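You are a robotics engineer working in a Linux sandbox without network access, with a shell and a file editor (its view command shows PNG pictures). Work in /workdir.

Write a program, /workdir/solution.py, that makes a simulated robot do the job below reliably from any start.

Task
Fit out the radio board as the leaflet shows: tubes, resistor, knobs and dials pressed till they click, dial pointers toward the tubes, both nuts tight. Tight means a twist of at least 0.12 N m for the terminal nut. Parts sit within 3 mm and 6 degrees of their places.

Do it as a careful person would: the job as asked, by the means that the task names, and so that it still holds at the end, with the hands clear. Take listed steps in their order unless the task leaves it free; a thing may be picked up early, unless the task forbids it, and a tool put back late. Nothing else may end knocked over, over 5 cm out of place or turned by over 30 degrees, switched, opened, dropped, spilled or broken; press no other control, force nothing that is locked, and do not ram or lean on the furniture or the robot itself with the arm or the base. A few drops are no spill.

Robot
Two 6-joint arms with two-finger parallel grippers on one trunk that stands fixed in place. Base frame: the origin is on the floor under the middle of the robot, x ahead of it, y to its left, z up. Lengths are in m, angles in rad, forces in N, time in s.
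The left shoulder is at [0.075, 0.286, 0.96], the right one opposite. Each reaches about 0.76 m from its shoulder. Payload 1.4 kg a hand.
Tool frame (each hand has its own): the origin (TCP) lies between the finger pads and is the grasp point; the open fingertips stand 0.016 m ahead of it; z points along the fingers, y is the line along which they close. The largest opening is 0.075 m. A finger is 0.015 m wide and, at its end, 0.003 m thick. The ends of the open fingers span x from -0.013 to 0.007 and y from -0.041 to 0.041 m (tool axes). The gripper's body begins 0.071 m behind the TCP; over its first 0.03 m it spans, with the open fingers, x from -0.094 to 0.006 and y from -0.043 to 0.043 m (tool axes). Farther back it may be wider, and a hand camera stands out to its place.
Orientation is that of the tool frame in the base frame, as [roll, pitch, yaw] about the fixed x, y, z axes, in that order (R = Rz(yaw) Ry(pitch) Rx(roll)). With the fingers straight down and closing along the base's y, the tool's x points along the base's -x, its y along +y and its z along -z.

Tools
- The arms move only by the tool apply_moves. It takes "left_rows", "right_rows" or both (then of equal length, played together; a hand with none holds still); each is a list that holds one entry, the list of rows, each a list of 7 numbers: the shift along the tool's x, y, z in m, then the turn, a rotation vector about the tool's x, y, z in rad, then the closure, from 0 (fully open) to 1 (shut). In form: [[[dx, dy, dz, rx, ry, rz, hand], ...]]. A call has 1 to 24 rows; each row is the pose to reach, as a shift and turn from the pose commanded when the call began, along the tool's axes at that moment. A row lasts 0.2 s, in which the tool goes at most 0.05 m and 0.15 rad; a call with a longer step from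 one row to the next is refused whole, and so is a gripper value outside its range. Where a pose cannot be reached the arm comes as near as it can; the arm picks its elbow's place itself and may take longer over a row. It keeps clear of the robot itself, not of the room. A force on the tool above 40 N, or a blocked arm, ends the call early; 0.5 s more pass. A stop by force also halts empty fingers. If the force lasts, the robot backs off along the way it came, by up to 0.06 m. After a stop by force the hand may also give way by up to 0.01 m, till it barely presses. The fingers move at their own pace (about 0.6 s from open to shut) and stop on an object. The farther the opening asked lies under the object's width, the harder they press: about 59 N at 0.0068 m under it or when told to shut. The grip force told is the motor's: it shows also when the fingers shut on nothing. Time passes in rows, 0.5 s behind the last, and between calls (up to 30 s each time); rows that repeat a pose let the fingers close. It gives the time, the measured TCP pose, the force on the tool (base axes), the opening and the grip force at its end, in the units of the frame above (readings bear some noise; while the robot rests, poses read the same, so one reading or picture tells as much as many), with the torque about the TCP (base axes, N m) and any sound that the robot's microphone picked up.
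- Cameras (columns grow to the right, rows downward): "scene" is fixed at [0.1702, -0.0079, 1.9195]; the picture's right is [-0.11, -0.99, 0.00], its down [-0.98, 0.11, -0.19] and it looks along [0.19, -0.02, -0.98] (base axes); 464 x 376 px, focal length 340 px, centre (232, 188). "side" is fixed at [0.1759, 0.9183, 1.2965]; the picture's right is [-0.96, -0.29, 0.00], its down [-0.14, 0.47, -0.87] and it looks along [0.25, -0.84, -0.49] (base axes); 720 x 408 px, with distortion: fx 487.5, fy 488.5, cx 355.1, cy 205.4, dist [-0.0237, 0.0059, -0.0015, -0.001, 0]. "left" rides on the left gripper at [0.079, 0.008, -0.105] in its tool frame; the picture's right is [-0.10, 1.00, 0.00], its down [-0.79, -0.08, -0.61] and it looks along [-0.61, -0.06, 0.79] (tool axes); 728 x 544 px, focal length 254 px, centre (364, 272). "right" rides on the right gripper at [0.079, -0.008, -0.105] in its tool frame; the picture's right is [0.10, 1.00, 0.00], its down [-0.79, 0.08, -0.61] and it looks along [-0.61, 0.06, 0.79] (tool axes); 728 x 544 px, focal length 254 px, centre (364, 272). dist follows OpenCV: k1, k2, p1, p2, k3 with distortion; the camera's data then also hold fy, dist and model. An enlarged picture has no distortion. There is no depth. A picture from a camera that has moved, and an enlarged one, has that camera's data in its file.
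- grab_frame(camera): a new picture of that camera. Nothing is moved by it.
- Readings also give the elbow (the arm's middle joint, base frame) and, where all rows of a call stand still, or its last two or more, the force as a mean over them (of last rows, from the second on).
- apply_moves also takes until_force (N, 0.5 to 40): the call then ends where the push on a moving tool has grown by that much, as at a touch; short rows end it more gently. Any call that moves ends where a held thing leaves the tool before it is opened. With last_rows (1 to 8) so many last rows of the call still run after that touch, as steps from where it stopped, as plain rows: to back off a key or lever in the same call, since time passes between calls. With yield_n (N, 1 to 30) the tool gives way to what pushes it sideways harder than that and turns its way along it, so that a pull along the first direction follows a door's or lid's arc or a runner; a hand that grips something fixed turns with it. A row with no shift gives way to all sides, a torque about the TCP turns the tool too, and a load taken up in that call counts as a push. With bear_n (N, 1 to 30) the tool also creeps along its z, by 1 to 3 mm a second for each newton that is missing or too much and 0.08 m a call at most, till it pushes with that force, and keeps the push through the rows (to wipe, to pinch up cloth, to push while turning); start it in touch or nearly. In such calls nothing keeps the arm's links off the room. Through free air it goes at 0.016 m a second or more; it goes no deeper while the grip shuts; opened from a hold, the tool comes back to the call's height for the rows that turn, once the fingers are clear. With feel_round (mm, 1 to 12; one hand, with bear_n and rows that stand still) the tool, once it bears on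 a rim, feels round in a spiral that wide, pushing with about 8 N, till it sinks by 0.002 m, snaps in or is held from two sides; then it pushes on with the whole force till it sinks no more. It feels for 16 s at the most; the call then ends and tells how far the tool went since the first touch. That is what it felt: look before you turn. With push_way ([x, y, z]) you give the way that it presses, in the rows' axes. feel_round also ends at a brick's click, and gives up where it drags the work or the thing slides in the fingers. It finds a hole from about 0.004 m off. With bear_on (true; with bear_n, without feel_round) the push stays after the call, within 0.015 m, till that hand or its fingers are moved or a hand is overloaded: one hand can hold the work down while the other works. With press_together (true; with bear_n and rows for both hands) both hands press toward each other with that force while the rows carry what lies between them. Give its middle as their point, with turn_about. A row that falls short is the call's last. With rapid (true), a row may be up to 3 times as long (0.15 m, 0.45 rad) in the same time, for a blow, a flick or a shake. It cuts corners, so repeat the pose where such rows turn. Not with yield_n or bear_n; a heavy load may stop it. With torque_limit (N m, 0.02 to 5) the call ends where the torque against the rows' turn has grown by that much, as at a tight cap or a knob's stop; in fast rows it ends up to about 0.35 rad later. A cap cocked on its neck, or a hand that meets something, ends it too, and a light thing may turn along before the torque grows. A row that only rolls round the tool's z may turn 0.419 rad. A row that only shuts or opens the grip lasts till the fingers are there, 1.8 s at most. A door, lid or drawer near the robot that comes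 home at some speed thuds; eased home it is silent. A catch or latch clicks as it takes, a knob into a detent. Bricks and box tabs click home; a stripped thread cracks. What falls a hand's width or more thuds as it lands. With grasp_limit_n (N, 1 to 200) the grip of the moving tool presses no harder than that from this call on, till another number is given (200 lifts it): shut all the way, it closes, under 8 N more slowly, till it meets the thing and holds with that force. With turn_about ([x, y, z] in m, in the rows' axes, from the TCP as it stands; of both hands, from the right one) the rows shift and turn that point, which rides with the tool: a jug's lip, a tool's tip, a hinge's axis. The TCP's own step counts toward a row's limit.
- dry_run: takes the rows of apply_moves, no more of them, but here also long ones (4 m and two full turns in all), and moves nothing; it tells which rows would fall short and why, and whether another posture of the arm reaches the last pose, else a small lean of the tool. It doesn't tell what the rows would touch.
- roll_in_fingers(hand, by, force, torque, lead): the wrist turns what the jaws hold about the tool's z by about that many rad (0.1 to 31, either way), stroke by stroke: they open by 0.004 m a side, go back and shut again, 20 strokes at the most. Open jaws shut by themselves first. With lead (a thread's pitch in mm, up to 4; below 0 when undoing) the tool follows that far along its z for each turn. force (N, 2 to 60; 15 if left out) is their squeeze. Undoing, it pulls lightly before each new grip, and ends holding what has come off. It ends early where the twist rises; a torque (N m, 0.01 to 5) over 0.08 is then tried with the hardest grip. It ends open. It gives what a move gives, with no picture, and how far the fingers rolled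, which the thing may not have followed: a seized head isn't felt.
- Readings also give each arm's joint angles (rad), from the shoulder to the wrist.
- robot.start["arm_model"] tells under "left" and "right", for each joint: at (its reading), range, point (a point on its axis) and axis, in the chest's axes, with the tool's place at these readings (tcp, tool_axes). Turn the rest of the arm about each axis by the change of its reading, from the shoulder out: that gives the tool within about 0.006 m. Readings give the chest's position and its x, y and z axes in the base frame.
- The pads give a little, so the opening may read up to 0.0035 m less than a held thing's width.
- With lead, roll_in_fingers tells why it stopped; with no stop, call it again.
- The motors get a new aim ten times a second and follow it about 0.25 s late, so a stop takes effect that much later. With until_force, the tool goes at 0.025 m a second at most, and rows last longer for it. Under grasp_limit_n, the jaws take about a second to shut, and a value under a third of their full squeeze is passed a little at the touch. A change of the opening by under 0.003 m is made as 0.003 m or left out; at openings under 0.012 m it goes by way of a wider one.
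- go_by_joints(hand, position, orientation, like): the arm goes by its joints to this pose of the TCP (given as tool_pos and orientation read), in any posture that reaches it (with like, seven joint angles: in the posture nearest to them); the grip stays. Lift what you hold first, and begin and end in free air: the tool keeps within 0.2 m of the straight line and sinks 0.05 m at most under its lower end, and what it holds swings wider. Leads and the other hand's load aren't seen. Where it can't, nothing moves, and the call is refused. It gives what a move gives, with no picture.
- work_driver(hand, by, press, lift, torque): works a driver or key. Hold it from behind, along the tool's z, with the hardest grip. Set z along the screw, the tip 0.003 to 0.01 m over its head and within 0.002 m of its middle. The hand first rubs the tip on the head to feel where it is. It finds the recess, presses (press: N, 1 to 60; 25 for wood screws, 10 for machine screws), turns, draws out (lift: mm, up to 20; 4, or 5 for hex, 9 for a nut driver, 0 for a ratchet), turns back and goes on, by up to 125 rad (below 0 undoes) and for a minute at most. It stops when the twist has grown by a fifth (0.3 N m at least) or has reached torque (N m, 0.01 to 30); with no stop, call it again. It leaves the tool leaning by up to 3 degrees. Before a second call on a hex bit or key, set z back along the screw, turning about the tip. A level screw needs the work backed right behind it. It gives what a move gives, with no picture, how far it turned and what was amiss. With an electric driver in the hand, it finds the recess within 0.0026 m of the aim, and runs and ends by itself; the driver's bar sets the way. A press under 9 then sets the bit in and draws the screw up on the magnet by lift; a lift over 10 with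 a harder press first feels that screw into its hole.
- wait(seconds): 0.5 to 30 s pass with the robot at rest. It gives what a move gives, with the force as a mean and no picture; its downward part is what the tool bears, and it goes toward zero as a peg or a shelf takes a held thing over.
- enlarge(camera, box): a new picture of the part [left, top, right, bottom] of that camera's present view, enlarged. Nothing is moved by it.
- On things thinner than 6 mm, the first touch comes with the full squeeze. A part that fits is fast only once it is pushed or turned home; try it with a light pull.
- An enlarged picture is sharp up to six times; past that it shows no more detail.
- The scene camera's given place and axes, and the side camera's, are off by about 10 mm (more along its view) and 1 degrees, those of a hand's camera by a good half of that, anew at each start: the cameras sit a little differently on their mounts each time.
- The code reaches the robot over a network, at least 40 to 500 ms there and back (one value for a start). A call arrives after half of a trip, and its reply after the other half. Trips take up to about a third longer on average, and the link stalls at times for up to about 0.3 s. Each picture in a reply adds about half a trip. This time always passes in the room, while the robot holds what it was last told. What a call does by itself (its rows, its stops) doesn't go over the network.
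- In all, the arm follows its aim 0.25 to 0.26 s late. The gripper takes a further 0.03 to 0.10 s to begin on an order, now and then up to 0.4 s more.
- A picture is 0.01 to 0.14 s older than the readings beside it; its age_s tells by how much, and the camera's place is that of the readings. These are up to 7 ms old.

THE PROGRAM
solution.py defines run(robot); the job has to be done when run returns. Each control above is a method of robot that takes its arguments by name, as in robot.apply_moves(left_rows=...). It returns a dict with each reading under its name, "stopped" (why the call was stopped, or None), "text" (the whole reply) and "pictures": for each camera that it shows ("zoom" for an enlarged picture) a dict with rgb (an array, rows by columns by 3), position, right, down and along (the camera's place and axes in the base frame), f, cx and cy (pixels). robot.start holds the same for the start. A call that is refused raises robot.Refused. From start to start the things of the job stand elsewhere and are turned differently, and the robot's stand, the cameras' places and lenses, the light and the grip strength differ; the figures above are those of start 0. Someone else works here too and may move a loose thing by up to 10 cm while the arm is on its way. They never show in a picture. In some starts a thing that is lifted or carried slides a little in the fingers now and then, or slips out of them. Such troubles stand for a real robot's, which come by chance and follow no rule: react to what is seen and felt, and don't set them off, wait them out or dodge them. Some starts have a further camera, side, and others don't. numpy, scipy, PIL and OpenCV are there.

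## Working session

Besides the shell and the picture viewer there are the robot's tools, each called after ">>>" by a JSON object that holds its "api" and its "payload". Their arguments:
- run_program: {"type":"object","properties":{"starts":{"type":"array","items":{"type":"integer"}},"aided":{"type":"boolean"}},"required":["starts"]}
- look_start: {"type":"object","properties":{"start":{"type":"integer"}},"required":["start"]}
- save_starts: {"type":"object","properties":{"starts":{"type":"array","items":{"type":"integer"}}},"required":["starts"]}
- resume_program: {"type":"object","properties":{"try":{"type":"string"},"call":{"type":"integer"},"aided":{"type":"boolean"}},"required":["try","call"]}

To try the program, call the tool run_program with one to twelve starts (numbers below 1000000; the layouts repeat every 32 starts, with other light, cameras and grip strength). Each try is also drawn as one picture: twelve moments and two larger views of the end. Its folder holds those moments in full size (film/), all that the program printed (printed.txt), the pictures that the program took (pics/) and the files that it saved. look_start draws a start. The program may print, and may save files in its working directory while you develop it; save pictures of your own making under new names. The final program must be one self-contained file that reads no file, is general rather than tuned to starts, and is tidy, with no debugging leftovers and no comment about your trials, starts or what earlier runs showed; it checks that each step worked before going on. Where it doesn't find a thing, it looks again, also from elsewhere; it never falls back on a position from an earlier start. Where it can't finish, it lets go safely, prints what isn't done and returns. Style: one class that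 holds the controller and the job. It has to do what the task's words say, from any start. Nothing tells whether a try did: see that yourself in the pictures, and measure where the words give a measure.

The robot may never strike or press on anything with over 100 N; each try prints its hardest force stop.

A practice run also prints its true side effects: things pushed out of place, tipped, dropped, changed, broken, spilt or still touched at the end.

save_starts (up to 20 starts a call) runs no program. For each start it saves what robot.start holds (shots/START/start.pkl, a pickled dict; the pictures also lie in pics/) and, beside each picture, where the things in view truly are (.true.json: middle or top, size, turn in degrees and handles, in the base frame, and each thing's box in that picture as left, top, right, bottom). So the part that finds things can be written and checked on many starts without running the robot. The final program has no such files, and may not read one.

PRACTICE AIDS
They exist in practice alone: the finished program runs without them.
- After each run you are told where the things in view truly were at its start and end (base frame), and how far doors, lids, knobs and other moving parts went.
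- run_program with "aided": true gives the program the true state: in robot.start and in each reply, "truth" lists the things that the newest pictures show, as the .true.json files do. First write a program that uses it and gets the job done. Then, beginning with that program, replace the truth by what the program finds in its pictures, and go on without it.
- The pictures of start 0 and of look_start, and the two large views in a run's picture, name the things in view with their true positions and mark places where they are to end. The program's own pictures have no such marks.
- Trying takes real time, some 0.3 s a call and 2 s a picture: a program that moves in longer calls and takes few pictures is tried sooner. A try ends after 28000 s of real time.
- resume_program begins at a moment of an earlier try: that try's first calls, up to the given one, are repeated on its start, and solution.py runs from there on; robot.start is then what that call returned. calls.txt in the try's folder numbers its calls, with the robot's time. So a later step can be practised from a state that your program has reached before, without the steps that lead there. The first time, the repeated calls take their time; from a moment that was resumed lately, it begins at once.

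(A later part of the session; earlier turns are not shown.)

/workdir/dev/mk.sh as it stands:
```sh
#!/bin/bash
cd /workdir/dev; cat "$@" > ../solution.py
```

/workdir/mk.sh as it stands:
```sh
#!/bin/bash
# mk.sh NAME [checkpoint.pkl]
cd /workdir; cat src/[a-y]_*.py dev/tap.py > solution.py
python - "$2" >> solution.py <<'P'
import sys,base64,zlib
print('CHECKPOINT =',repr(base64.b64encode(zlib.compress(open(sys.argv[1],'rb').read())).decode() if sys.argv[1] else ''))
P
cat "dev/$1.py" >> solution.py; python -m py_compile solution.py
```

```bash
cd /workdir && cat src/d_plan.py
```

```text
    # Keeping clear

    def things(self, without=None):
        """Obstacles on and around the table."""
        blocks = TRUNK + self.walls + self.racks + self.reserved
        blocks += [place_block(self.board, item) for item in BOARD_BLOCKS if self.board_history]
        return blocks + [item for part in self.parts if part is not without and part.pose is not None
                         for item in blocks_of(part.kind, part.pose)]

    def obstacles(self, hand, without=None):
        """Everything that this arm must not touch; the other one is parked whenever it moves."""
        centres, _ = self.balls(OTHER[hand], PARKED, OPENING)
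        return self.things(without) + [block(shift(*centre), 0, 0, -0.065, 0.065, 0.09)
                                       for centre in centres[[0, 52, 58, 59, 63]]]

    def balls(self, hand, angles, width, load=None):
        """Centres and radii of balls that cover the arm from the forearm on, and what it carries."""
        errors = self.arms[hand].errors
        frames = chain(angles + errors[:6] + errors[6:12] * weight_torques(angles))
        foot = foot_pose(hand, errors)
        groups = [(frames[-1], hand_balls(width))] + [(frames[k], balls) for k, balls in LINK_BALLS.items()]
        groups += [] if load is None else [(frames[-1], load)]
        return (np.concatenate([carry(foot @ frame, balls[:, :3]) for frame, balls in groups], -2),
                np.concatenate([balls[:, 3] for _, balls in groups]))

    def clearances(self, hand, angles, obstacles):
        """Room around each ball of the arm and of the part that it holds."""
        arm = self.arms[hand]
        width, load = arm.width, None
        if arm.held:
            width, balls = jaws(arm.held.kind, 0), arm.held.kind.balls
            load = np.c_[carry(invert(arm.grasp), balls[:, :3]), balls[:, 3]]
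        centres, radii = self.balls(hand, angles, width, load)
        return distance_to(obstacles, centres) - radii

    def park(self, hand):
        if abs(self.arms[hand].target - PARKED).max() > 0.05:
            self.travel(hand, PARKED)

    def wander(self, hand, angles):
        """Postures near the given ones, mostly with the tool higher or drawn back."""
        draw, count = self.random.uniform, len(angles)
        spread = draw(0.01, 0.12, count)
        shake = self.random.normal(size=(count, 6)) * spread[:, None]
        moved = self.solve(hand, shift(z=draw(0, 0.06 + spread)) @ self.tool(hand, angles) @ shift(z=-draw(0, spread))
                           @ to_pose(shake * (0.5, 0.5, 0.5, 2, 2, 2)))
        bent = np.clip(angles + shake * (2, 1, 2, 4, 4, 4) - np.outer(spread, (0, 3, 0, 0, 0, 0)), LOWEST, HIGHEST)
        return np.where(np.isnan(moved).any(1, keepdims=True), bent, moved)

    def travel(self, hand, goal):
        """Move to these motor angles by a short way that keeps clear of everything; ways are grown from both ends."""
        if np.isnan(goal).any():
            raise Failed("the goal is out of reach")
        self.park(OTHER[hand])
        ends, obstacles = np.array([self.arms[hand].target, goal]), self.obstacles(hand)
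        room = self.clearances(hand, ends, obstacles)

        def is_clear(starts, stops):
            angles = np.linspace(starts, stops, 17, axis=1)[:, 1:]
            away = abs(angles[:, :, None] - ends).max(-1)[..., None]
            needed = np.minimum((room - 2 * MM + 0.03 * away).min(2), 22 * MM)
            return (self.clearances(hand, angles, obstacles) > needed).all((1, 2))

        trees = [[end[None]] for end in ends]
        for attempt in range(16):
            tips = [np.array([way[-1] for way in tree]) for tree in trees]
            spent = [np.array([length(np.diff(way, axis=0)).sum() + 0.2 * len(way) for way in tree]) for tree in trees]
            totals = spent[0][:, None] + spent[1] + length(tips[0][:, None] - tips[1])
            pairs = np.argsort((totals * self.random.random(totals.shape) ** (attempt / 5) ** 2).ravel())[:120]
            out, back = np.unravel_index(pairs[np.argsort(totals.flat[pairs])], totals.shape)
            for k in np.flatnonzero(is_clear(tips[0][out], tips[1][back]))[:1]:
                return self.play(hand, np.vstack([trees[0][out[k]][1:], trees[1][back[k]][::-1]]))
            for tree, tip in zip(trees, tips):
                parents = self.random.integers(len(tree), size=40)
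                grown = self.wander(hand, tip[parents])
                tree += [np.vstack([tree[parents[k]], grown[k]]) for k in np.flatnonzero(is_clear(tip[parents], grown))]
        raise Failed("there is no free way")

    def vantage(self, hand, point, cost, distance):
        """Motor angles from which the camera sees the point well; cost rates the way from point to camera."""
        draw, count = self.random.uniform, 6000
        tools = pointing(outward(hand, *point[:2]) + draw(-1.6, 1.6, count), draw(-0.3, 1.1, count),
                         1.5 * draw(-1, 1, count) ** 3)
        ray = unit(np.c_[draw(-0.5, 0.5, count), draw(-0.75, -0.15, count), np.ones(count)])
        seen = carry(MOUNT[hand], ray * draw(*distance, count)[:, None])
        tools[:, :3, 3] = point - (tools[:, :3, :3] @ seen[..., None])[..., 0]
        angles, eyes = self.solve(hand, tools), (tools @ MOUNT[hand])[:, :3, 3]
        costs = cost(eyes - point) + 0.1 * length(angles - self.arms[hand].target)
        order = np.argsort(costs)[:np.isfinite(costs).sum()]
        obstacles = self.obstacles(hand)
        for first in range(0, len(order), 200):
            batch = order[first:first + 200]
            sight = point + unit(eyes[batch] - point)[:, None] * np.linspace(0.055, distance[0], 8)[:, None]
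            free = ((self.clearances(hand, angles[batch], obstacles).min(1) > 25 * MM)
                    & (distance_to(obstacles, sight).min(1) > 8 * MM))
            if free.any():
                return costs[batch[free][0]], angles[batch[free][0]], hand
        return np.inf, None, hand

    # Choosing grasps

    def rate_poses(self, hand, tools, obstacles, width, care=1.0):
        """Cost of having the tool at these poses: small where there is room and the joints are free."""
        angles, costs = self.solve(hand, tools), np.full(len(tools), np.inf)
        reached = ~np.isnan(angles).any(1)
        if reached.any():
            centres, radii = self.balls(hand, angles[reached], width)
            needed = 0.4 * MM + 0.05 * length(centres - tools[reached, None, :3, 3])
            spare = (distance_to(obstacles, centres) - radii - needed) / (2 * MM + needed)
            slack = np.minimum(angles - LOWEST, HIGHEST - angles)[reached]
            crowding = np.sqrt(np.exp(-2 * np.maximum(spare, -1)).sum(1))
            strain = 2 * np.exp(-slack / 0.1).sum(1) + (np.maximum(0.85 - angles[reached, 2], 0) / 0.17) ** 2
            costs[reached] = np.where(spare.min(1) > care - 1, crowding + strain, np.inf)
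        return costs

    def rate_grasps(self, hand, part, poses, grasps, fitting):
        """Cost of taking the part from these poses or leaving it there, or else of fitting it there."""
        tools, kind_of_part = poses @ grasps, part.kind
        costs = np.where(tools[:, 2, 2] < -0.25, 0.0, np.inf)
        others, care = self.obstacles(hand, without=part), 0.5 if self.arms[hand].held else 1.0
        stages = ((tools, GAP, 1.0), (tools @ shift(z=-BACK_OFF), GAP, 0.2), (tools @ shift(z=-BACK_OFF / 2), GAP, 0.2),
                  (shift(z=part.place.headroom if fitting else LIFT) @ tools, 0, 0.2))
        for stage, gap, weight in stages:
            alive = np.isfinite(costs)
            costs[alive] += weight * self.rate_poses(hand, stage[alive], others, jaws(kind_of_part, gap), care)
        alive = np.isfinite(costs)
        tools, held = tools[alive], invert(grasps[alive])
        # The hand's camera has to see the part, past other things and not from its end.
        eye, spine = MOUNT[hand][:3, 3], carry(held, np.outer((0.2, 0.5, 0.8), (0, 0, kind_of_part.height)))
        sight = (spine[:, :, None] + np.linspace(0.25, 0.85, 5)[:, None] * (eye - spine[:, :, None])).reshape(-1, 15, 3)
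        hidden = (distance_to(others, carry(tools, sight)) < 4 * MM).reshape(-1, 3, 5).any(2).mean(1)
        facing = (unit(eye - held[:, :3, 3]) * held[:, :3, 2]).sum(1)
        costs[alive] += 9 * hidden ** 2 + np.interp(facing, (0.9, 0.97), (0, 80 * kind_of_part.height if fitting else 1))
        if fitting and len(kind_of_part.marks):
            costs[alive] += np.interp(facing, (0.37, 0.5), (1.2, 0))
        if fitting and part.place.snaps:
            # Pressing aims the soft arm well past the seat, and that aim has to be clear of the trunk.
            room = gap_to(TRUNK, carry(tools, HAND_BALLS[:, :3])) - HAND_BALLS[:, 3]
            costs[alive] += np.maximum(25 * MM - room.min(1), 0) / (4 * MM)
        return costs

    def holds(self, hand, part, pose, fitting=False):
        """Grasps that this hand can take on the part at the pose, with their costs."""
        values, found = self.random.random((30000, 5)), []
        for _ in range(3):
            grasps, contact = to_grasps(part.kind, values)
            wanted = min(13 * MM, 0.9 * np.ptp(part.kind.grip[1:]))
            costs = np.where(contact > 0.3 * wanted, 2.5 * np.maximum(1 - contact / wanted, 0), np.inf)
            alive = np.flatnonzero(np.isfinite(costs) & ((pose @ grasps)[:, 2, 2] < -0.25))
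            alive = alive[~np.isnan(self.solve(hand, pose @ grasps[alive])).any(1)][:2500]
            balls = hand_balls(jaws(part.kind, GAP))
            own = distance_to(blocks_of(part.kind, shift(z=2)), carry(shift(z=2) @ grasps[alive], balls[:, :3]))
            alive = alive[(own - balls[:, 3]).min(1) > 1.5 * MM]
            costs = costs[alive] + self.rate_grasps(hand, part, pose, grasps[alive], fitting)
            good = np.isfinite(costs)
            found.append((grasps[alive][good], costs[good]))
            if good.sum() > 500 or not len(alive):
                break
            values = self.random.choice(values[alive][good | ~good.any()], 6000) + self.random.normal(size=(6000, 5)) * (
                0.15, 0.02, 0.015, 0.15, 0.15)
            values = np.where(np.arange(5) == 1, values % 1, np.clip(values, 0, 1))
        return tuple(np.concatenate(column) for column in zip(*found))

    def best_at(self, hand, part, holds, poses, count, fitting=False):
        """For each pose, the best of these holds there: its cost in all, the grasp and the part's turn."""
        grasps, costs = holds
        if not len(costs):
            return np.full(len(poses), np.inf), poses, poses
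        odds = np.exp(-(costs - costs.min()) / 1.5)
        chosen = self.random.choice(len(costs), len(poses) * count, p=odds / odds.sum())
        spins, period = self.random.uniform(0, 2 * np.pi, len(chosen)), part.kind.period
        spun = np.repeat(poses, count, 0) @ turn(Z, period * np.round(spins / period) if period else spins)
        totals = costs[chosen] + self.rate_grasps(hand, part, spun, grasps[chosen], fitting)
        best = totals.reshape(-1, count).argmin(1) + count * np.arange(len(poses))
        return totals[best], grasps[chosen][best], spun[best]

    def bare_places(self, part, tilt, count):
        """Up to so many places on the table, turned anyhow, that have room for the part at this tilt."""
        inner = cv2.erode(np.uint8(self.table), np.ones((41, 41))) > 0
        spots = self.random.choice(MAP[inner & (abs(MAP_Y) < 0.48) & (MAP_X < 0.62)], 40 * count)
        places = shift(*spots.T) @ turn(Z, self.random.uniform(0, 7, len(spots)))
        room = gap_to(self.things(part), carry(places @ laid(part.kind, tilt), part.kind.balls[:, :3])) - part.kind.balls[:, 3]
        return places[room.min(1) > 15 * MM][:count]

    def stopovers(self, part):
        """Poses in which the part can be left on the bare table, and the cost of going on from each to its seat.

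        Some are tipped, so that the part settles into a rest that the hand could not turn it to.
        """
        draw, kind_of_part, places, rests = self.random.uniform, part.kind, [], []
        for tilt, leeway in kind_of_part.tilts[kind_of_part.tilts[:, 0] < np.pi]:
            places += list(self.bare_places(part, tilt, 300 if tilt else 120))
            rests += [(tilt, leeway)] * (len(places) - len(rests))
        places, (tilts, leeways), spins = np.array(places), np.array(rests).T, turn(Z, draw(0, 7, len(places)))
        poses = places @ laid(kind_of_part, tilts) @ spins
        seat = self.board @ part.place.seat
        costs = [self.best_at(hand, part, self.holds(hand, part, seat, fitting=True), poses, 120)[0] for hand in SIDE]
        # Where a second stopover is needed, it helps to lie near a good one and much like it.
        costs, roll = np.min(costs, 0), np.arctan2(poses[:, 2, 1], poses[:, 2, 0])
        apart = 3 * length(poses[:, None, :3, 2] - poses[:, :3, 2]) + 10 * length(poses[:, None, :3, 3] - poses[:, :3, 3])
        if kind_of_part.period:
            apart += 10 * abs(wrap(roll[:, None] - roll, kind_of_part.period)) * np.outer(tilts > 0, tilts > 0)
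        costs = np.minimum(costs, 8 + (np.minimum(costs, 30) + apart).min(1))
        # A coil stands on its pins only just.
        costs += 8 * bool(kind_of_part.extras) * (tilts == 0)
        chosen, tips = np.tile(np.flatnonzero(leeways), 2), draw(0.3, 1, 2 * np.count_nonzero(leeways))
        tipped = places[chosen] @ laid(kind_of_part, tilts[chosen] + tips * leeways[chosen]) @ spins[chosen]
        return np.concatenate([poses, tipped]), np.r_[costs, costs[chosen] + 2 + 3 * tips ** 2]

    def plan_pick(self, part, stopovers=None):
        """A hand and grasp that take the part to its seat, or else to one of the stopovers given with them; or None."""
        holds = {hand: self.holds(hand, part, part.pose) for hand in SIDE}

        def best(poses, onward, count, fitting=False):
            options = []
            for hand in SIDE:
                costs, grasps, _ = self.best_at(hand, part, holds[hand], poses, count, fitting)
                options.append(((costs + onward).min(), hand, grasps[np.argmin(costs + onward)]))
            return min(options, key=first_of)

        direct = (np.inf,) if stopovers else best((self.board @ part.place.seat)[None], 0, 5000, fitting=True)
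        note('plan', {hand: (len(holds[hand][1]), holds[hand][1].min(initial=99)) for hand in SIDE}, 'direct', direct[:2])
        if direct[0] < 6:
            return *direct[1:], None
        stopovers = stopovers or self.stopovers(part)
        detour = best(*stopovers, 120)
        note('detour', detour[:2], stopovers[1].min())
        if np.isinf(min(direct[0], detour[0])):
            return None
        return (*direct[1:], None) if direct[0] < detour[0] + 2 else (*detour[1:], stopovers)

    def destination(self, hand, poses, onward=0, fitting=False):
        """The best of these poses for the part as it is held now, or None if there is no room for the hand."""
        arm = self.arms[hand]
        count = 8 if arm.held.kind.period else max(60, 1000 // len(poses))
        costs, _, spun = self.best_at(hand, arm.held, (arm.grasp[None], np.zeros(1)), poses, count, fitting)
        note('destination', (costs + onward).min())
        return spun[np.argmin(costs + onward)] if np.isfinite(costs).any() else None

    def board_way(self):
        """The shift that brings all places on the board into easy reach, as far as the furniture allows."""
        ahead = (self.board @ np.array([spot.seat for spot in PLACES]))[:, 0, 3]
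        ways = np.outer(np.linspace(0, 1, 21), (max(NEAREST - ahead.min(), 0) + min(FARTHEST - ahead.max(), 0), 0, 0))
        points = np.array(grid(np.linspace(-0.19, 0.19, 20), np.linspace(-0.1, 0.1, 11), (-0.02, 0))).T
        room = gap_to(self.walls + self.racks, carry(shift(*ways.T) @ self.board, points)).min(1)
        return ways[np.cumprod(room >= min(room[0], 3 * MM)).sum() - 1]

    def plan_slide(self, way):
        """A hand and its pose round one of the sockets, best one that leads the board's middle on this way."""
        draw, count, options = self.random.uniform, 6000, []
        sockets = carry(self.board, np.c_[self.random.choice(SOCKETS, count), np.full(count, 17)] * MM)
        tools = shift(*sockets.T) @ pointing(draw(0, 2 * np.pi, count), draw(-0.3, 0.7, count)) @ invert(shift(*FINGERTIP))
        for hand in SIDE:
            costs = sum(self.rate_poses(hand, stage @ tools, self.obstacles(hand), SOCKET_SPAN + 2 * GAP)
                        for stage in (shift(), shift(z=LIFT), shift(*way + (0, 0, LIFT))))
            costs += 30 * (1 - unit(sockets - self.board[:3, 3]) @ unit(way))
            options.append((costs.min(), hand, tools[costs.argmin()]))
        cost, hand, tool = min(options, key=first_of)
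        note('slide', cost, hand, way * 1e3, describe(tool), (invert(self.board) @ tool)[:3, 3] * 1e3)
        if np.isinf(cost):
            raise Failed("no grasp reaches a socket")
        return hand, tool

    def best_drag(self, hand, part):
        """Cost, hand, its pose at the part's far edge (in the part's frame) and the way to draw the part."""
        draw, count, kind_of_part, middle = self.random.uniform, 6000, part.kind, middle_of(part.kind, part.pose)
        headings = outward(hand, *middle[:2]) + np.pi * draw(-1, 1, count) ** 3
        tools, facing = to_touches(kind_of_part, part.pose, headings, draw(0.5, 1.25, count),
                                   self.random.choice((-np.pi / 2, 0, np.pi / 2), count))
        tools = shift(*(-2 * MM * facing).T) @ tools
        ways = (turn(Z, headings + draw(-0.6, 0.6, count)) @ (-1, 0, 0, 0))[:, :3] * draw(0.025, 0.1, count)[:, None]
        # A steep side hooks the part well, but would tip a tall one.
        costs = (40 * length((middle + ways)[:, :2] - (0.42, 0.28 * SIDE[hand])) - 3 * (facing * unit(ways)).sum(1)
                 * (1 if middle[2] - TABLE < kind_of_part.radius * 1.2 else 0))
        things, obstacles = self.things(part), self.obstacles(hand, without=part)
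        now = gap_to(things, carry(part.pose, kind_of_part.balls[:, :3])) - kind_of_part.balls[:, 3]
        for stage in [shift(*(share * ways).T) for share in (0, 0.3, 0.65, 1)]:
            alive = np.isfinite(costs)
            room = gap_to(things, carry(stage[alive] @ part.pose, kind_of_part.balls[:, :3])) - kind_of_part.balls[:, 3]
            costs[alive] += np.where(room.min(1) > min(now.min() - 1 * MM, 4 * MM), 0, np.inf)
            costs[alive] += 0.4 * self.rate_poses(hand, stage[alive] @ tools[alive], obstacles, 0)
        for stage in (tools @ shift(z=-BACK_OFF), shift(*(ways + (0, 0, LIFT)).T) @ tools):
            alive = np.isfinite(costs)
            costs[alive] += 0.1 * self.rate_poses(hand, stage[alive], obstacles, 0)
        return costs.min(), hand, invert(part.pose) @ tools[costs.argmin()], ways[costs.argmin()]

    def plan_drag(self, part):
        """The best way to draw a part out, or None; where ways are scarce, more are tried."""
        for rounds in (1, 10):
            cost, *plan = min((self.best_drag(hand, part) for hand in [*SIDE] * rounds), key=first_of)
            note('drag', cost, plan[0], describe(part.pose @ plan[1]), plan[2] * 1e3)
            if np.isfinite(cost):
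                return plan
        return None
```

```bash
cd /workdir && ./mk.sh full && cp -r src tmp/src_v11 && ls runs | tail -5 && df -h /workdir | tail -1
```

```text
039_start59
039_start60
039_start61
039_start62
039_start63
/dev/vda        252G   20G   62G  25% /
```

>>> {"api": "run_program", "payload": {"starts": [181,182,187,188,189,190,191]}}

```text
start 181: the program ran to its end; ended at 3812 s after 1615 calls; force stops 0; side effects: radio tube rack was pushed out of place; picture: runs/040_start181/film.png
truly, at the start (base frame, m): radio board middle [0.626, 0.022, 0.762], turned 93.0 degrees; green coil middle [0.64, -0.206, 0.755], turned 160.0 degrees; red coil middle [0.455, -0.058, 0.768], turned 11.0 degrees; blue coil middle [0.704, -0.242, 0.768], turned -165.0 degrees; copper shield can middle [0.476, 0.119, 0.773], turned 91.0 degrees; copper shield can middle [0.469, 0.198, 0.773], turned -4.0 degrees; silvered amplifier tube middle [0.392, 0.176, 0.758], turned -18.0 degrees; silvered amplifier tube middle [0.788, 0.275, 0.758], turned 12.0 degrees; silvered amplifier tube middle [0.498, 0.28, 0.758], turned -72.0 degrees; amber detector tube middle [0.381, 0.289, 0.758], turned -152.0 degrees; silvered amplifier tube middle [0.467, 0.353, 0.758], turned 135.0 degrees; tuning dial middle [0.454, -0.163, 0.752], turned -162.0 degrees; tuning dial middle [0.523, -0.272, 0.752], turned -16.0 degrees; rheostat knob middle [0.402, 0.086, 0.75], turned 111.0 degrees; rheostat knob middle [0.371, -0.238, 0.75], turned -162.0 degrees; terminal nut middle [0.421, -0.41, 0.746], turned 75.0 degrees
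truly, at the end (base frame, m): radio board middle [0.539, 0.025, 0.762], turned 96.0 degrees; green coil middle [0.64, -0.206, 0.755], turned 160.0 degrees; red coil middle [0.395, 0.465, 0.755], turned 37.0 degrees; blue coil middle [0.704, -0.242, 0.768], turned -165.0 degrees; copper shield can middle [0.515, -0.39, 0.773], turned 44.0 degrees; copper shield can middle [0.401, 0.514, 0.773], turned 4.0 degrees; silvered amplifier tube middle [0.483, -0.052, 0.815], turned 117.0 degrees; silvered amplifier tube middle [0.461, 0.157, 0.815], turned 88.0 degrees; silvered amplifier tube middle [0.476, 0.018, 0.815], turned -6.0 degrees; amber detector tube middle [0.51, 0.305, 0.785], turned 141.0 degrees; silvered amplifier tube middle [0.491, -0.121, 0.815], turned 114.0 degrees; tuning dial middle [0.386, -0.055, 0.752], turned 107.0 degrees; tuning dial middle [0.523, -0.272, 0.752], turned -16.0 degrees; rheostat knob middle [0.468, -0.321, 0.75], turned 147.0 degrees; rheostat knob middle [0.371, -0.238, 0.75], turned -162.0 degrees; terminal nut middle [0.421, -0.41, 0.746], turned 75.0 degrees
not done [4, 5, 6, 7, 8, 9, 10, 11, 12, 13, 14, 15, 16] troubles 4 bugs 0

start 182: the program ran to its end; ended at 2212 s after 1304 calls; force stops 0; side effects: none; picture: runs/040_start182/film.png
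truly, at the start (base frame, m): radio board middle [0.546, -0.059, 0.762], turned 88.0 degrees; green coil middle [0.655, -0.526, 0.768], turned 110.0 degrees; red coil middle [0.772, -0.371, 0.768], turned 32.0 degrees; blue coil middle [0.499, -0.531, 0.768], turned 51.0 degrees; copper shield can middle [0.444, 0.19, 0.773], turned -93.0 degrees; copper shield can middle [0.424, 0.36, 0.773], turned 89.0 degrees; silvered amplifier tube middle [0.709, 0.203, 0.758], turned -152.0 degrees; silvered amplifier tube middle [0.699, 0.377, 0.758], turned -163.0 degrees; silvered amplifier tube middle [0.324, 0.361, 0.758], turned 43.0 degrees; amber detector tube middle [0.333, 0.136, 0.758], turned -45.0 degrees; silvered amplifier tube middle [0.438, 0.253, 0.758], turned -116.0 degrees; tuning dial middle [0.516, -0.331, 0.752], turned 56.0 degrees; tuning dial middle [0.368, -0.483, 0.752], turned -27.0 degrees; rheostat knob middle [0.489, -0.407, 0.75], turned 125.0 degrees; rheostat knob middle [0.686, -0.342, 0.75], turned 116.0 degrees; terminal nut middle [0.412, -0.349, 0.746], turned -96.0 degrees
truly, at the end (base frame, m): radio board middle [0.544, -0.058, 0.762], turned 87.0 degrees; green coil middle [0.539, -0.163, 0.794], turned -92.0 degrees; red coil middle [0.544, -0.059, 0.794], turned 87.0 degrees; blue coil middle [0.549, 0.047, 0.794], turned 85.0 degrees; copper shield can middle [0.539, -0.163, 0.797], turned -44.0 degrees; copper shield can middle [0.549, 0.048, 0.797], turned 135.0 degrees; silvered amplifier tube middle [0.48, -0.055, 0.815], turned -175.0 degrees; silvered amplifier tube middle [0.486, 0.085, 0.815], turned -147.0 degrees; silvered amplifier tube middle [0.477, -0.125, 0.815], turned 110.0 degrees; amber detector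 tube middle [0.483, 0.015, 0.815], turned -176.0 degrees; silvered amplifier tube middle [0.474, -0.195, 0.815], turned 102.0 degrees; tuning dial middle [0.604, -0.111, 0.78], turned 86.0 degrees; tuning dial middle [0.608, -0.011, 0.78], turned 89.0 degrees; rheostat knob middle [0.609, -0.174, 0.778], turned -135.0 degrees; rheostat knob middle [0.619, 0.052, 0.778], turned 138.0 degrees; terminal nut middle [0.602, -0.229, 0.779], turned 6.0 degrees
not done [] troubles 1 bugs 0

start 187: the program ran to its end; ended at 2844 s after 1097 calls; force stops 0; side effects: none; picture: runs/040_start187/film.png
truly, at the start (base frame, m): radio board middle [0.48, -0.062, 0.762], turned -98.0 degrees; green coil middle [0.662, -0.198, 0.768], turned -57.0 degrees; red coil middle [0.49, -0.439, 0.768], turned -169.0 degrees; blue coil middle [0.42, -0.498, 0.768], turned -65.0 degrees; copper shield can middle [0.359, 0.224, 0.773], turned 73.0 degrees; copper shield can middle [0.412, 0.359, 0.773], turned -84.0 degrees; silvered amplifier tube middle [0.478, 0.474, 0.758], turned -63.0 degrees; silvered amplifier tube middle [0.333, 0.356, 0.758], turned 40.0 degrees; silvered amplifier tube middle [0.711, 0.408, 0.758], turned -49.0 degrees; amber detector tube middle [0.526, 0.255, 0.79], turned -89.0 degrees; silvered amplifier tube middle [0.524, 0.321, 0.79], turned -89.0 degrees; tuning dial middle [0.808, -0.334, 0.752], turned -138.0 degrees; tuning dial middle [0.424, -0.367, 0.752], turned -160.0 degrees; rheostat knob middle [0.332, -0.56, 0.75], turned -19.0 degrees; rheostat knob middle [0.326, -0.13, 0.75], turned -177.0 degrees; terminal nut middle [0.555, -0.51, 0.746], turned 24.0 degrees
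truly, at the end (base frame, m): radio board middle [0.48, -0.062, 0.762], turned -98.0 degrees; green coil middle [0.662, -0.198, 0.768], turned -57.0 degrees; red coil middle [0.49, -0.439, 0.768], turned -169.0 degrees; blue coil middle [0.42, -0.498, 0.768], turned -65.0 degrees; copper shield can middle [0.359, 0.224, 0.773], turned 73.0 degrees; copper shield can middle [0.412, 0.359, 0.773], turned -84.0 degrees; silvered amplifier tube middle [0.543, -0.07, 0.815], turned 164.0 degrees; silvered amplifier tube middle [0.333, 0.356, 0.758], turned 40.0 degrees; silvered amplifier tube middle [0.553, -0.001, 0.815], turned -177.0 degrees; amber detector tube middle [0.526, 0.255, 0.79], turned -89.0 degrees; silvered amplifier tube middle [0.562, 0.068, 0.815], turned -50.0 degrees; tuning dial middle [0.808, -0.334, 0.752], turned -138.0 degrees; tuning dial middle [0.424, -0.367, 0.752], turned -160.0 degrees; rheostat knob middle [0.332, -0.56, 0.75], turned -19.0 degrees; rheostat knob middle [0.326, -0.13, 0.75], turned -177.0 degrees; terminal nut middle [0.555, -0.51, 0.746], turned 24.0 degrees
not done [3, 4, 5, 6, 7, 8, 9, 10, 11, 12, 13, 14, 15, 16] troubles 5 bugs 0

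start 188: the program ran to its end; ended at 1990 s after 1015 calls; force stops 0; side effects: none; picture: runs/040_start188/film.png
truly, at the start (base frame, m): radio board middle [0.421, -0.024, 0.762], turned -92.0 degrees; green coil middle [0.275, -0.36, 0.768], turned -175.0 degrees; red coil middle [0.626, -0.41, 0.755], turned -97.0 degrees; blue coil middle [0.57, -0.178, 0.768], turned -39.0 degrees; copper shield can middle [0.403, 0.232, 0.773], turned -104.0 degrees; copper shield can middle [0.328, 0.323, 0.773], turned -47.0 degrees; silvered amplifier tube middle [0.293, 0.234, 0.758], turned 110.0 degrees; silvered amplifier tube middle [0.614, 0.181, 0.758], turned -77.0 degrees; silvered amplifier tube middle [0.651, 0.335, 0.758], turned -161.0 degrees; amber detector tube middle [0.368, 0.474, 0.758], turned -11.0 degrees; silvered amplifier tube middle [0.562, 0.541, 0.758], turned -123.0 degrees; tuning dial middle [0.664, -0.328, 0.752], turned -66.0 degrees; tuning dial middle [0.408, -0.32, 0.752], turned -113.0 degrees; rheostat knob middle [0.472, -0.452, 0.75], turned -99.0 degrees; rheostat knob middle [0.334, -0.394, 0.75], turned 156.0 degrees; terminal nut middle [0.271, -0.227, 0.746], turned 158.0 degrees
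truly, at the end (base frame, m): radio board middle [0.42, -0.024, 0.762], turned -92.0 degrees; green coil middle [0.425, 0.081, 0.794], turned -93.0 degrees; red coil middle [0.42, -0.023, 0.794], turned -94.0 degrees; blue coil middle [0.416, -0.129, 0.794], turned -93.0 degrees; copper shield can middle [0.425, 0.081, 0.797], turned -154.0 degrees; copper shield can middle [0.415, -0.128, 0.797], turned 5.0 degrees; silvered amplifier tube middle [0.478, -0.167, 0.815], turned 139.0 degrees; silvered amplifier tube middle [0.49, 0.113, 0.815], turned 64.0 degrees; silvered amplifier tube middle [0.487, 0.043, 0.815], turned -173.0 degrees; amber detector tube middle [0.481, -0.097, 0.815], turned 167.0 degrees; silvered amplifier tube middle [0.484, -0.027, 0.815], turned -178.0 degrees; tuning dial middle [0.356, -0.071, 0.78], turned -92.0 degrees; tuning dial middle [0.361, 0.029, 0.78], turned -92.0 degrees; rheostat knob middle [0.355, 0.092, 0.778], turned 34.0 degrees; rheostat knob middle [0.346, -0.134, 0.778], turned -157.0 degrees; terminal nut middle [0.362, 0.147, 0.779], turned 121.0 degrees
not done [] troubles 0 bugs 0

start 189: the program ran to its end; ended at 2869 s after 1748 calls; force stops 0; side effects: none; picture: runs/040_start189/film.png
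truly, at the start (base frame, m): radio board middle [0.385, 0.05, 0.762], turned -90.0 degrees; green coil middle [0.29, -0.351, 0.768], turned -78.0 degrees; red coil middle [0.556, 0.074, 0.768], turned 108.0 degrees; blue coil middle [0.355, -0.279, 0.768], turned -123.0 degrees; copper shield can middle [0.236, 0.144, 0.773], turned 85.0 degrees; copper shield can middle [0.343, 0.316, 0.773], turned 70.0 degrees; silvered amplifier tube middle [0.239, 0.33, 0.758], turned -102.0 degrees; silvered amplifier tube middle [0.326, 0.492, 0.758], turned 7.0 degrees; silvered amplifier tube middle [0.541, 0.166, 0.758], turned 85.0 degrees; amber detector tube middle [0.427, 0.583, 0.758], turned -34.0 degrees; silvered amplifier tube middle [0.548, 0.276, 0.758], turned 165.0 degrees; tuning dial middle [0.31, -0.428, 0.752], turned 123.0 degrees; tuning dial middle [0.594, -0.351, 0.752], turned -99.0 degrees; rheostat knob middle [0.225, -0.134, 0.75], turned -25.0 degrees; rheostat knob middle [0.324, -0.189, 0.75], turned -64.0 degrees; terminal nut middle [0.433, -0.21, 0.746], turned -27.0 degrees
truly, at the end (base frame, m): radio board middle [0.384, 0.05, 0.762], turned -90.0 degrees; green coil middle [0.384, 0.155, 0.794], turned -92.0 degrees; red coil middle [0.385, 0.05, 0.794], turned 89.0 degrees; blue coil middle [0.384, -0.055, 0.794], turned -90.0 degrees; copper shield can middle [0.383, -0.055, 0.797], turned -60.0 degrees; copper shield can middle [0.383, 0.155, 0.797], turned 145.0 degrees; silvered amplifier tube middle [0.448, 0.05, 0.815], turned 136.0 degrees; silvered amplifier tube middle [0.448, -0.09, 0.815], turned 177.0 degrees; silvered amplifier tube middle [0.448, 0.19, 0.815], turned -147.0 degrees; amber detector tube middle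 [0.448, -0.02, 0.815], turned 170.0 degrees; silvered amplifier tube middle [0.448, 0.12, 0.815], turned -153.0 degrees; tuning dial middle [0.322, 0.0, 0.78], turned -89.0 degrees; tuning dial middle [0.322, 0.1, 0.78], turned -90.0 degrees; rheostat knob middle [0.314, -0.063, 0.778], turned 175.0 degrees; rheostat knob middle [0.314, 0.163, 0.778], turned -86.0 degrees; terminal nut middle [0.381, 0.218, 0.779], turned -86.0 degrees
not done [] troubles 5 bugs 0

start 190: the program ran to its end; ended at 1963 s after 1102 calls; force stops 0; side effects: none; picture: runs/040_start190/film.png
truly, at the start (base frame, m): radio board middle [0.413, 0.026, 0.762], turned -91.0 degrees; green coil middle [0.658, -0.368, 0.768], turned 156.0 degrees; red coil middle [0.357, -0.409, 0.768], turned 21.0 degrees; blue coil middle [0.581, -0.152, 0.768], turned 159.0 degrees; copper shield can middle [0.511, 0.528, 0.773], turned -176.0 degrees; copper shield can middle [0.67, 0.367, 0.773], turned 27.0 degrees; silvered amplifier tube middle [0.331, 0.466, 0.758], turned -136.0 degrees; silvered amplifier tube middle [0.543, 0.385, 0.79], turned -90.0 degrees; silvered amplifier tube middle [0.351, 0.332, 0.758], turned 54.0 degrees; amber detector tube middle [0.6, 0.215, 0.758], turned -124.0 degrees; silvered amplifier tube middle [0.776, 0.332, 0.758], turned -60.0 degrees; tuning dial middle [0.563, -0.459, 0.752], turned -174.0 degrees; tuning dial middle [0.662, -0.234, 0.752], turned 68.0 degrees; rheostat knob middle [0.38, -0.309, 0.75], turned 75.0 degrees; rheostat knob middle [0.58, -0.008, 0.75], turned 52.0 degrees; terminal nut middle [0.359, -0.216, 0.746], turned -98.0 degrees
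truly, at the end (base frame, m): radio board middle [0.413, 0.026, 0.762], turned -91.0 degrees; green coil middle [0.413, 0.131, 0.794], turned -91.0 degrees; red coil middle [0.413, 0.026, 0.794], turned 90.0 degrees; blue coil middle [0.411, -0.079, 0.794], turned 89.0 degrees; copper shield can middle [0.413, 0.131, 0.797], turned 106.0 degrees; copper shield can middle [0.411, -0.078, 0.797], turned 36.0 degrees; silvered amplifier tube middle [0.477, 0.095, 0.815], turned -160.0 degrees; silvered amplifier tube middle [0.478, 0.165, 0.815], turned -113.0 degrees; silvered amplifier tube middle [0.477, 0.025, 0.815], turned -179.0 degrees; amber detector tube middle [0.476, -0.045, 0.815], turned -165.0 degrees; silvered amplifier tube middle [0.475, -0.115, 0.815], turned 84.0 degrees; tuning dial middle [0.563, -0.459, 0.752], turned -174.0 degrees; tuning dial middle [0.351, 0.077, 0.78], turned -90.0 degrees; rheostat knob middle [0.341, -0.086, 0.778], turned 168.0 degrees; rheostat knob middle [0.344, 0.14, 0.778], turned 16.0 degrees; terminal nut middle [0.348, 0.195, 0.779], turned -9.0 degrees
not done [16] troubles 5 bugs 0

start 191: the program ran to its end; ended at 1814 s after 1159 calls; force stops 0; side effects: none; picture: runs/040_start191/film.png
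truly, at the start (base frame, m): radio board middle [0.382, 0.001, 0.762], turned -77.0 degrees; green coil middle [0.31, -0.269, 0.768], turned -35.0 degrees; red coil middle [0.367, -0.375, 0.755], turned 87.0 degrees; blue coil middle [0.194, -0.416, 0.768], turned 158.0 degrees; copper shield can middle [0.307, 0.511, 0.773], turned -34.0 degrees; copper shield can middle [0.262, 0.331, 0.773], turned 171.0 degrees; silvered amplifier tube middle [0.421, 0.497, 0.758], turned 61.0 degrees; silvered amplifier tube middle [0.618, 0.408, 0.758], turned -67.0 degrees; silvered amplifier tube middle [0.214, 0.43, 0.758], turned 27.0 degrees; amber detector tube middle [0.352, 0.287, 0.79], turned -88.0 degrees; silvered amplifier tube middle [0.532, 0.278, 0.758], turned -103.0 degrees; tuning dial middle [0.538, -0.3, 0.752], turned 79.0 degrees; tuning dial middle [0.627, -0.411, 0.752], turned -37.0 degrees; rheostat knob middle [0.324, -0.48, 0.75], turned 74.0 degrees; rheostat knob middle [0.182, -0.243, 0.75], turned -95.0 degrees; terminal nut middle [0.282, -0.345, 0.746], turned -3.0 degrees
truly, at the end (base frame, m): radio board middle [0.381, 0.001, 0.762], turned -77.0 degrees; green coil middle [0.358, 0.104, 0.794], turned 102.0 degrees; red coil middle [0.382, 0.001, 0.794], turned -77.0 degrees; copper shield can middle [0.404, -0.101, 0.797], turned -3.0 degrees; copper shield can middle [0.358, 0.104, 0.797], turned 116.0 degrees; silvered amplifier tube middle [0.428, 0.083, 0.815], turned -150.0 degrees; silvered amplifier tube middle [0.474, -0.122, 0.815], turned 168.0 degrees; silvered amplifier tube middle [0.443, 0.015, 0.815], turned -161.0 degrees; amber detector tube middle [0.459, -0.053, 0.815], turned -80.0 degrees; silvered amplifier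 tube middle [0.412, 0.152, 0.815], turned 53.0 degrees; tuning dial middle [0.309, 0.036, 0.78], turned -76.0 degrees; tuning dial middle [0.331, -0.062, 0.78], turned -76.0 degrees; rheostat knob middle [0.288, 0.096, 0.778], turned -121.0 degrees; rheostat knob middle [0.338, -0.125, 0.778], turned -29.0 degrees; terminal nut middle [0.279, 0.15, 0.779], turned 167.0 degrees; terminal nut middle [0.341, 0.164, 0.779], turned 69.0 degrees
not done [] troubles 1 bugs 0
```

```bash
cd /workdir && for s in 181 182 187 189 190 191; do echo == $s; grep -E '!!|^[0-9]+ ==' runs/040_start$s/notes.txt | grep -B1 '!!' | cut -c1-160; done
```

```text
== 181
300 !! knob: the fingers did not close on it properly
505 !! knob: it is not to be found
--
1309 == 2 (silvered tube) t 3249.80
1390 !! silvered tube: it does not click
--
1507 == 4 (amber tube) t 3579.60
1602 !! amber tube: the board does not show where it was
1615 !! CAP
== 182
1071 == 13 (knob) t 1854.90
1092 !! knob: the board does not show where it was
--
1303 == 17 () t 2207.90
1304 !! The radio is fitted out.
== 187
242 == 3 (silvered tube) t 367.40
428 !! silvered tube: it is not to be found
608 !! silvered tube: it is not to be found
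774 !! silvered tube: it is not to be found
924 !! silvered tube: it is not to be found
1096 !! silvered tube: it is not to be found
1097 !! Not done: silvered tube, amber tube, green coil, red coil, blue coil, can, can, resistor, nut, nut, knob, knob, dial, dial
== 189
159 !! silvered tube: no grasp reaches it
250 !! silvered tube: no grasp reaches it
--
372 == 2 (silvered tube) t 647.40
447 !! silvered tube: no grasp reaches it
539 !! silvered tube: no grasp reaches it
629 !! silvered tube: no grasp reaches it
--
1747 == 17 () t 2866.10
1748 !! The radio is fitted out.
== 190
965 == 16 (dial) t 1588.50
967 !! dial: it is out of reach
981 !! dial: it is out of reach
1025 !! dial: it is out of reach
1059 !! dial: it is out of reach
1101 !! dial: it is out of reach
1102 !! Not done: dial
== 191
160 !! resistor: no grasp reaches it
--
1158 == 17 () t 1811.20
1159 !! The radio is fitted out.
```

```bash
cd /workdir && cat dev/nts.py dev/vw.py; grep -n '' runs/040_start187/notes.txt | sed -n '/== 3 /,$p' | grep -v -E '  board|  held' | cut -d: -f2- | cut -c1-170 | head -120
```

```text
import sys,re
run,a,b=sys.argv[1],int(sys.argv[2]),int(sys.argv[3]); skip=sys.argv[4] if len(sys.argv)>4 else '^$'
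for l in open(f'/workdir/runs/{run}/notes.txt'):
    m=re.match(r'(\d+) ',l)
    if m and a<=int(m[1])<=b and not re.search(skip,l): print(l.rstrip()[:140])
exec(open('/workdir/dev/lib2.py').read())
ims=[]; cols,sc=int(sys.argv[1]),float(sys.argv[2])
for a in sys.argv[3:]:
    run,ns=a.split(':'); D=loadlog(run)
    for n in map(int,ns.split(',')):
        n=min((v['n'] for v in D['views']),key=lambda k:abs(k-n))
        v=runview(D,run,n); im=bright(v.rgb,.7); cv2.putText(im,run[9:]+':'+str(n),(10,40),0,1.2,(255,255,0),2); ims.append(im)
mont(ims,'/workdir/tmp/m.png',cols,sc)
242 == 3 (silvered tube) t 367.40
244 examine left (0.38 0.37) 1.00 [-3.3 7.8 -0.1] 1.00
246 examine left (0.36 0.37) 1.00 [4.4 19.3 -0.1] 0.95
248 watch ()
248 arrivals ([767.5 -490.0 740.0] [795.0 -222.5 740.0] [670.0 -442.5 740.0])
255 identify [767.5 -490.0 740.0] 0.31 ([774.5 -543.4 757.5] 86.02)
263 identify [795.0 -222.5 740.0] 0.32 ([786.2 -187.0 756.7] 85.92)
269 identify [670.0 -442.5 740.0] 0.39 ([615.2 -422.0 756.9] 86.07)
276 identify [378.5 599.8 740.0] 0.41 ([381.2 622.2 756.3] 85.86)
283 found silvered tube ([322.8 389.1 790.0])
285 examine left (0.26) 1.00 [-1.7 1.4 -0.0] 1.00
292 identify [322.8 389.1 790.0] 0.43 ([303.2 387.2 799.5] 176.00)
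298 identify [303.2 387.2 799.5] 0.41 ([297.8 370.3 758.5] 85.96)
327 found silvered tube ([643.2 254.4 790.0])
330 examine left (0.26) 1.00 [-1.2 -6.1 0.0] 1.00
337 identify [643.2 254.4 790.0] 0.41 ([638.3 253.8 760.8] 86.14)
366 found silvered tube ([652.8 155.8 785.0])
369 examine left (0.28) 1.00 [9.8 -13.2 -0.0] 1.00
375 identify [652.8 155.8 785.0] 0.45 ([654.6 143.5 822.8] 65.31)
382 identify [654.6 143.5 822.8] 0.47 ([656.6 136.0 823.2] 35.78)
388 identify [656.6 136.0 823.2] 0.44 ([663.8 153.7 823.0] 73.45)
417 found silvered tube ([378.2 599.6 758.2])
420 examine left (0.42 0.41) 1.00 [0.0 5.3 -0.1] 1.00
422 examine left (0.39 0.39) 1.00 [-0.0 7.9 -0.1] 1.00
428 identify [378.2 599.6 758.2] 0.39 ([379.7 610.3 755.6] 85.40)
428 !! silvered tube: it is not to be found
430 watch ()
430 arrivals ([692.5 -515.0 740.0] [787.5 -515.0 740.0] [745.0 -257.5 740.0])
436 identify [692.5 -515.0 740.0] 0.30 ([716.3 -550.0 756.5] 86.02)
443 identify [787.5 -515.0 740.0] 0.27 ([746.8 -545.1 757.4] 85.93)
450 identify [745.0 -257.5 740.0] 0.29 ([775.7 -296.5 758.9] 86.09)
457 identify [378.2 599.6 740.0] 0.40 ([382.5 617.4 757.8] 85.84)
464 found silvered tube ([791.9 724.8 758.3])
466 examine left (0.40 0.37) 1.00 [0.8 3.5 -0.0] 0.99
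469 examine left (0.41 0.39) 1.00 [0.7 2.5 0.0] 1.00
477 identify [791.9 724.8 758.3] 0.43 ([769.5 759.1 760.2] 85.97)
484 identify [769.5 759.1 760.2] 0.44 ([769.5 759.4 759.8] 85.88)
491 identify [769.5 759.4 759.8] 0.43 ([771.0 761.5 757.1] 86.04)
521 found silvered tube ([519.2 665.2 758.2])
524 examine left (0.29 0.26) 1.00 [2.3 7.9 -0.0] 1.00
530 identify [519.2 665.2 758.2] 0.35 ([494.8 635.1 756.1] 85.73)
560 found silvered tube ([713.9 -543.5 785.0])
562 examine right (0.20) 1.00 [-0.3 -3.7 -0.0] 1.00
569 identify [713.9 -543.5 785.0] 0.31 ([712.6 -554.4 758.8] 86.00)
599 found silvered tube ([647.5 254.7 790.0])
602 examine left (0.27) 1.00 [13.3 -15.5 0.0] 1.00
608 identify [647.5 254.7 790.0] 0.38 ([602.8 260.8 757.1] 85.96)
608 !! silvered tube: it is not to be found
610 watch ()
610 arrivals ([815.0 -305.0 740.0] [732.5 -670.0 740.0] [772.5 -505.0 740.0])
618 identify [815.0 -305.0 740.0] 0.51 ([802.9 -350.3 758.1] 85.99)
618 identify [732.5 -670.0 740.0] 0 False
625 identify [772.5 -505.0 740.0] 0.27 ([736.2 -535.2 757.5] 85.94)
633 identify [647.5 254.7 740.0] 0.41 ([635.1 256.6 768.2] 84.21)
641 identify [802.9 -350.3 758.1] 0.43 ([833.7 -318.0 757.2] 85.86)
648 identify [833.7 -318.0 757.2] 0.42 ([832.9 -339.5 757.1] 85.80)
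657 found silvered tube ()
688 found silvered tube ([359.2 -535.8 790.0])
690 examine right (0.26) 1.00 [-7.7 2.3 -0.0] 1.00
696 identify [359.2 -535.8 790.0] 0.29 ([319.7 -517.3 756.3] 85.94)
726 found silvered tube ([763.3 -551.3 790.0])
728 examine right (0.22) 1.00 [15.4 4.5 0.0] 1.00
736 identify [763.3 -551.3 790.0] 0.32 ([738.3 -551.5 759.1] 86.12)
766 found silvered tube ([618.1 -505.6 785.0])
768 examine right (0.22) 1.00 [0.1 -29.2 0.0] 1.00
774 identify [618.1 -505.6 785.0] 0.34 ([623.0 -452.8 757.1] 86.00)
774 !! silvered tube: it is not to be found
776 watch ()
776 arrivals ([802.5 -667.5 740.0] [737.5 -360.0 740.0] [737.5 640.0 740.0])
776 identify [802.5 -667.5 740.0] 0 False
784 identify [737.5 -360.0 740.0] 0.36 ([777.6 -352.0 756.9] 85.85)
792 identify [737.5 640.0 740.0] 0.25 ([756.2 685.2 788.7] 0.19)
799 identify [618.1 -505.6 740.0] 0.34 ([611.1 -457.5 758.0] 85.85)
806 found silvered tube ()
836 found silvered tube ([828.6 -527.0 790.0])
838 examine right (0.18) 1.00 [0.0 10.3 -0.0] 1.00
844 identify [828.6 -527.0 790.0] 0.28 ([822.9 -539.9 758.6] 86.24)
874 found silvered tube ([303.5 -512.5 785.0])
876 examine right (0.26) 1.00 [-5.7 -13.4 0.0] 1.00
882 identify [303.5 -512.5 785.0] 0.25 ([306.4 -524.3 799.4] 126.99)
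912 found silvered tube ([503.4 650.9 758.2])
915 examine left (0.37 0.31) 1.00 [-1.2 16.0 0.0] 0.99
917 examine left (0.30 0.30) 1.00 [3.1 14.2 0.0] 1.00
924 identify [503.4 650.9 758.2] 0.32 ([553.7 653.8 758.6] 85.99)
924 !! silvered tube: it is not to be found
926 watch ()
926 arrivals ([750.0 -442.5 740.0] [780.0 -275.0 740.0] [790.0 -535.0 740.0])
933 identify [750.0 -442.5 740.0] 0.23 ([757.3 -392.5 758.6] 85.99)
940 identify [780.0 -275.0 740.0] 0.41 ([811.1 -324.0 783.7] 0.16)
948 identify [790.0 -535.0 740.0] 0.33 ([773.4 -548.2 757.4] 85.95)
956 identify [503.4 650.9 740.0] 0.33 ([531.6 664.4 758.2] 85.99)
963 found silvered tube ()
992 found silvered tube ([659.3 -531.2 790.0])
994 examine right (0.29) 1.00 [-4.9 -0.7 -0.0] 1.00
1000 identify [659.3 -531.2 790.0] 0.27 ([621.1 -542.3 757.9] 86.04)
1030 found silvered tube ([642.9 105.3 790.0])
1033 examine left (0.31) 1.00 [17.9 -3.4 0.0] 1.00
1035 examine left (0.29) 1.00 [16.1 -9.0 0.0] 1.00
1042 identify [642.9 105.3 790.0] 0.50 ([652.4 91.4 816.3] 126.31)
1049 identify [652.4 91.4 816.3] 0.49 ([655.3 97.8 828.7] 30.43)
1057 identify [655.3 97.8 828.7] 0.53 ([657.4 92.2 826.1] 27.61)
1087 found silvered tube ([583.7 -541.6 785.0])
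1089 examine right (0.23) 1.00 [-11.0 -7.5 0.0] 1.00
1096 identify [583.7 -541.6 785.0] 0.33 ([595.5 -491.4 757.9] 85.81)
1096 !! silvered tube: it is not to be found
1097 !! Not done: silvered tube, amber tube, green coil, red coil, blue coil, can, can, resistor, nut, nut, knob, knob, dial, dial
```

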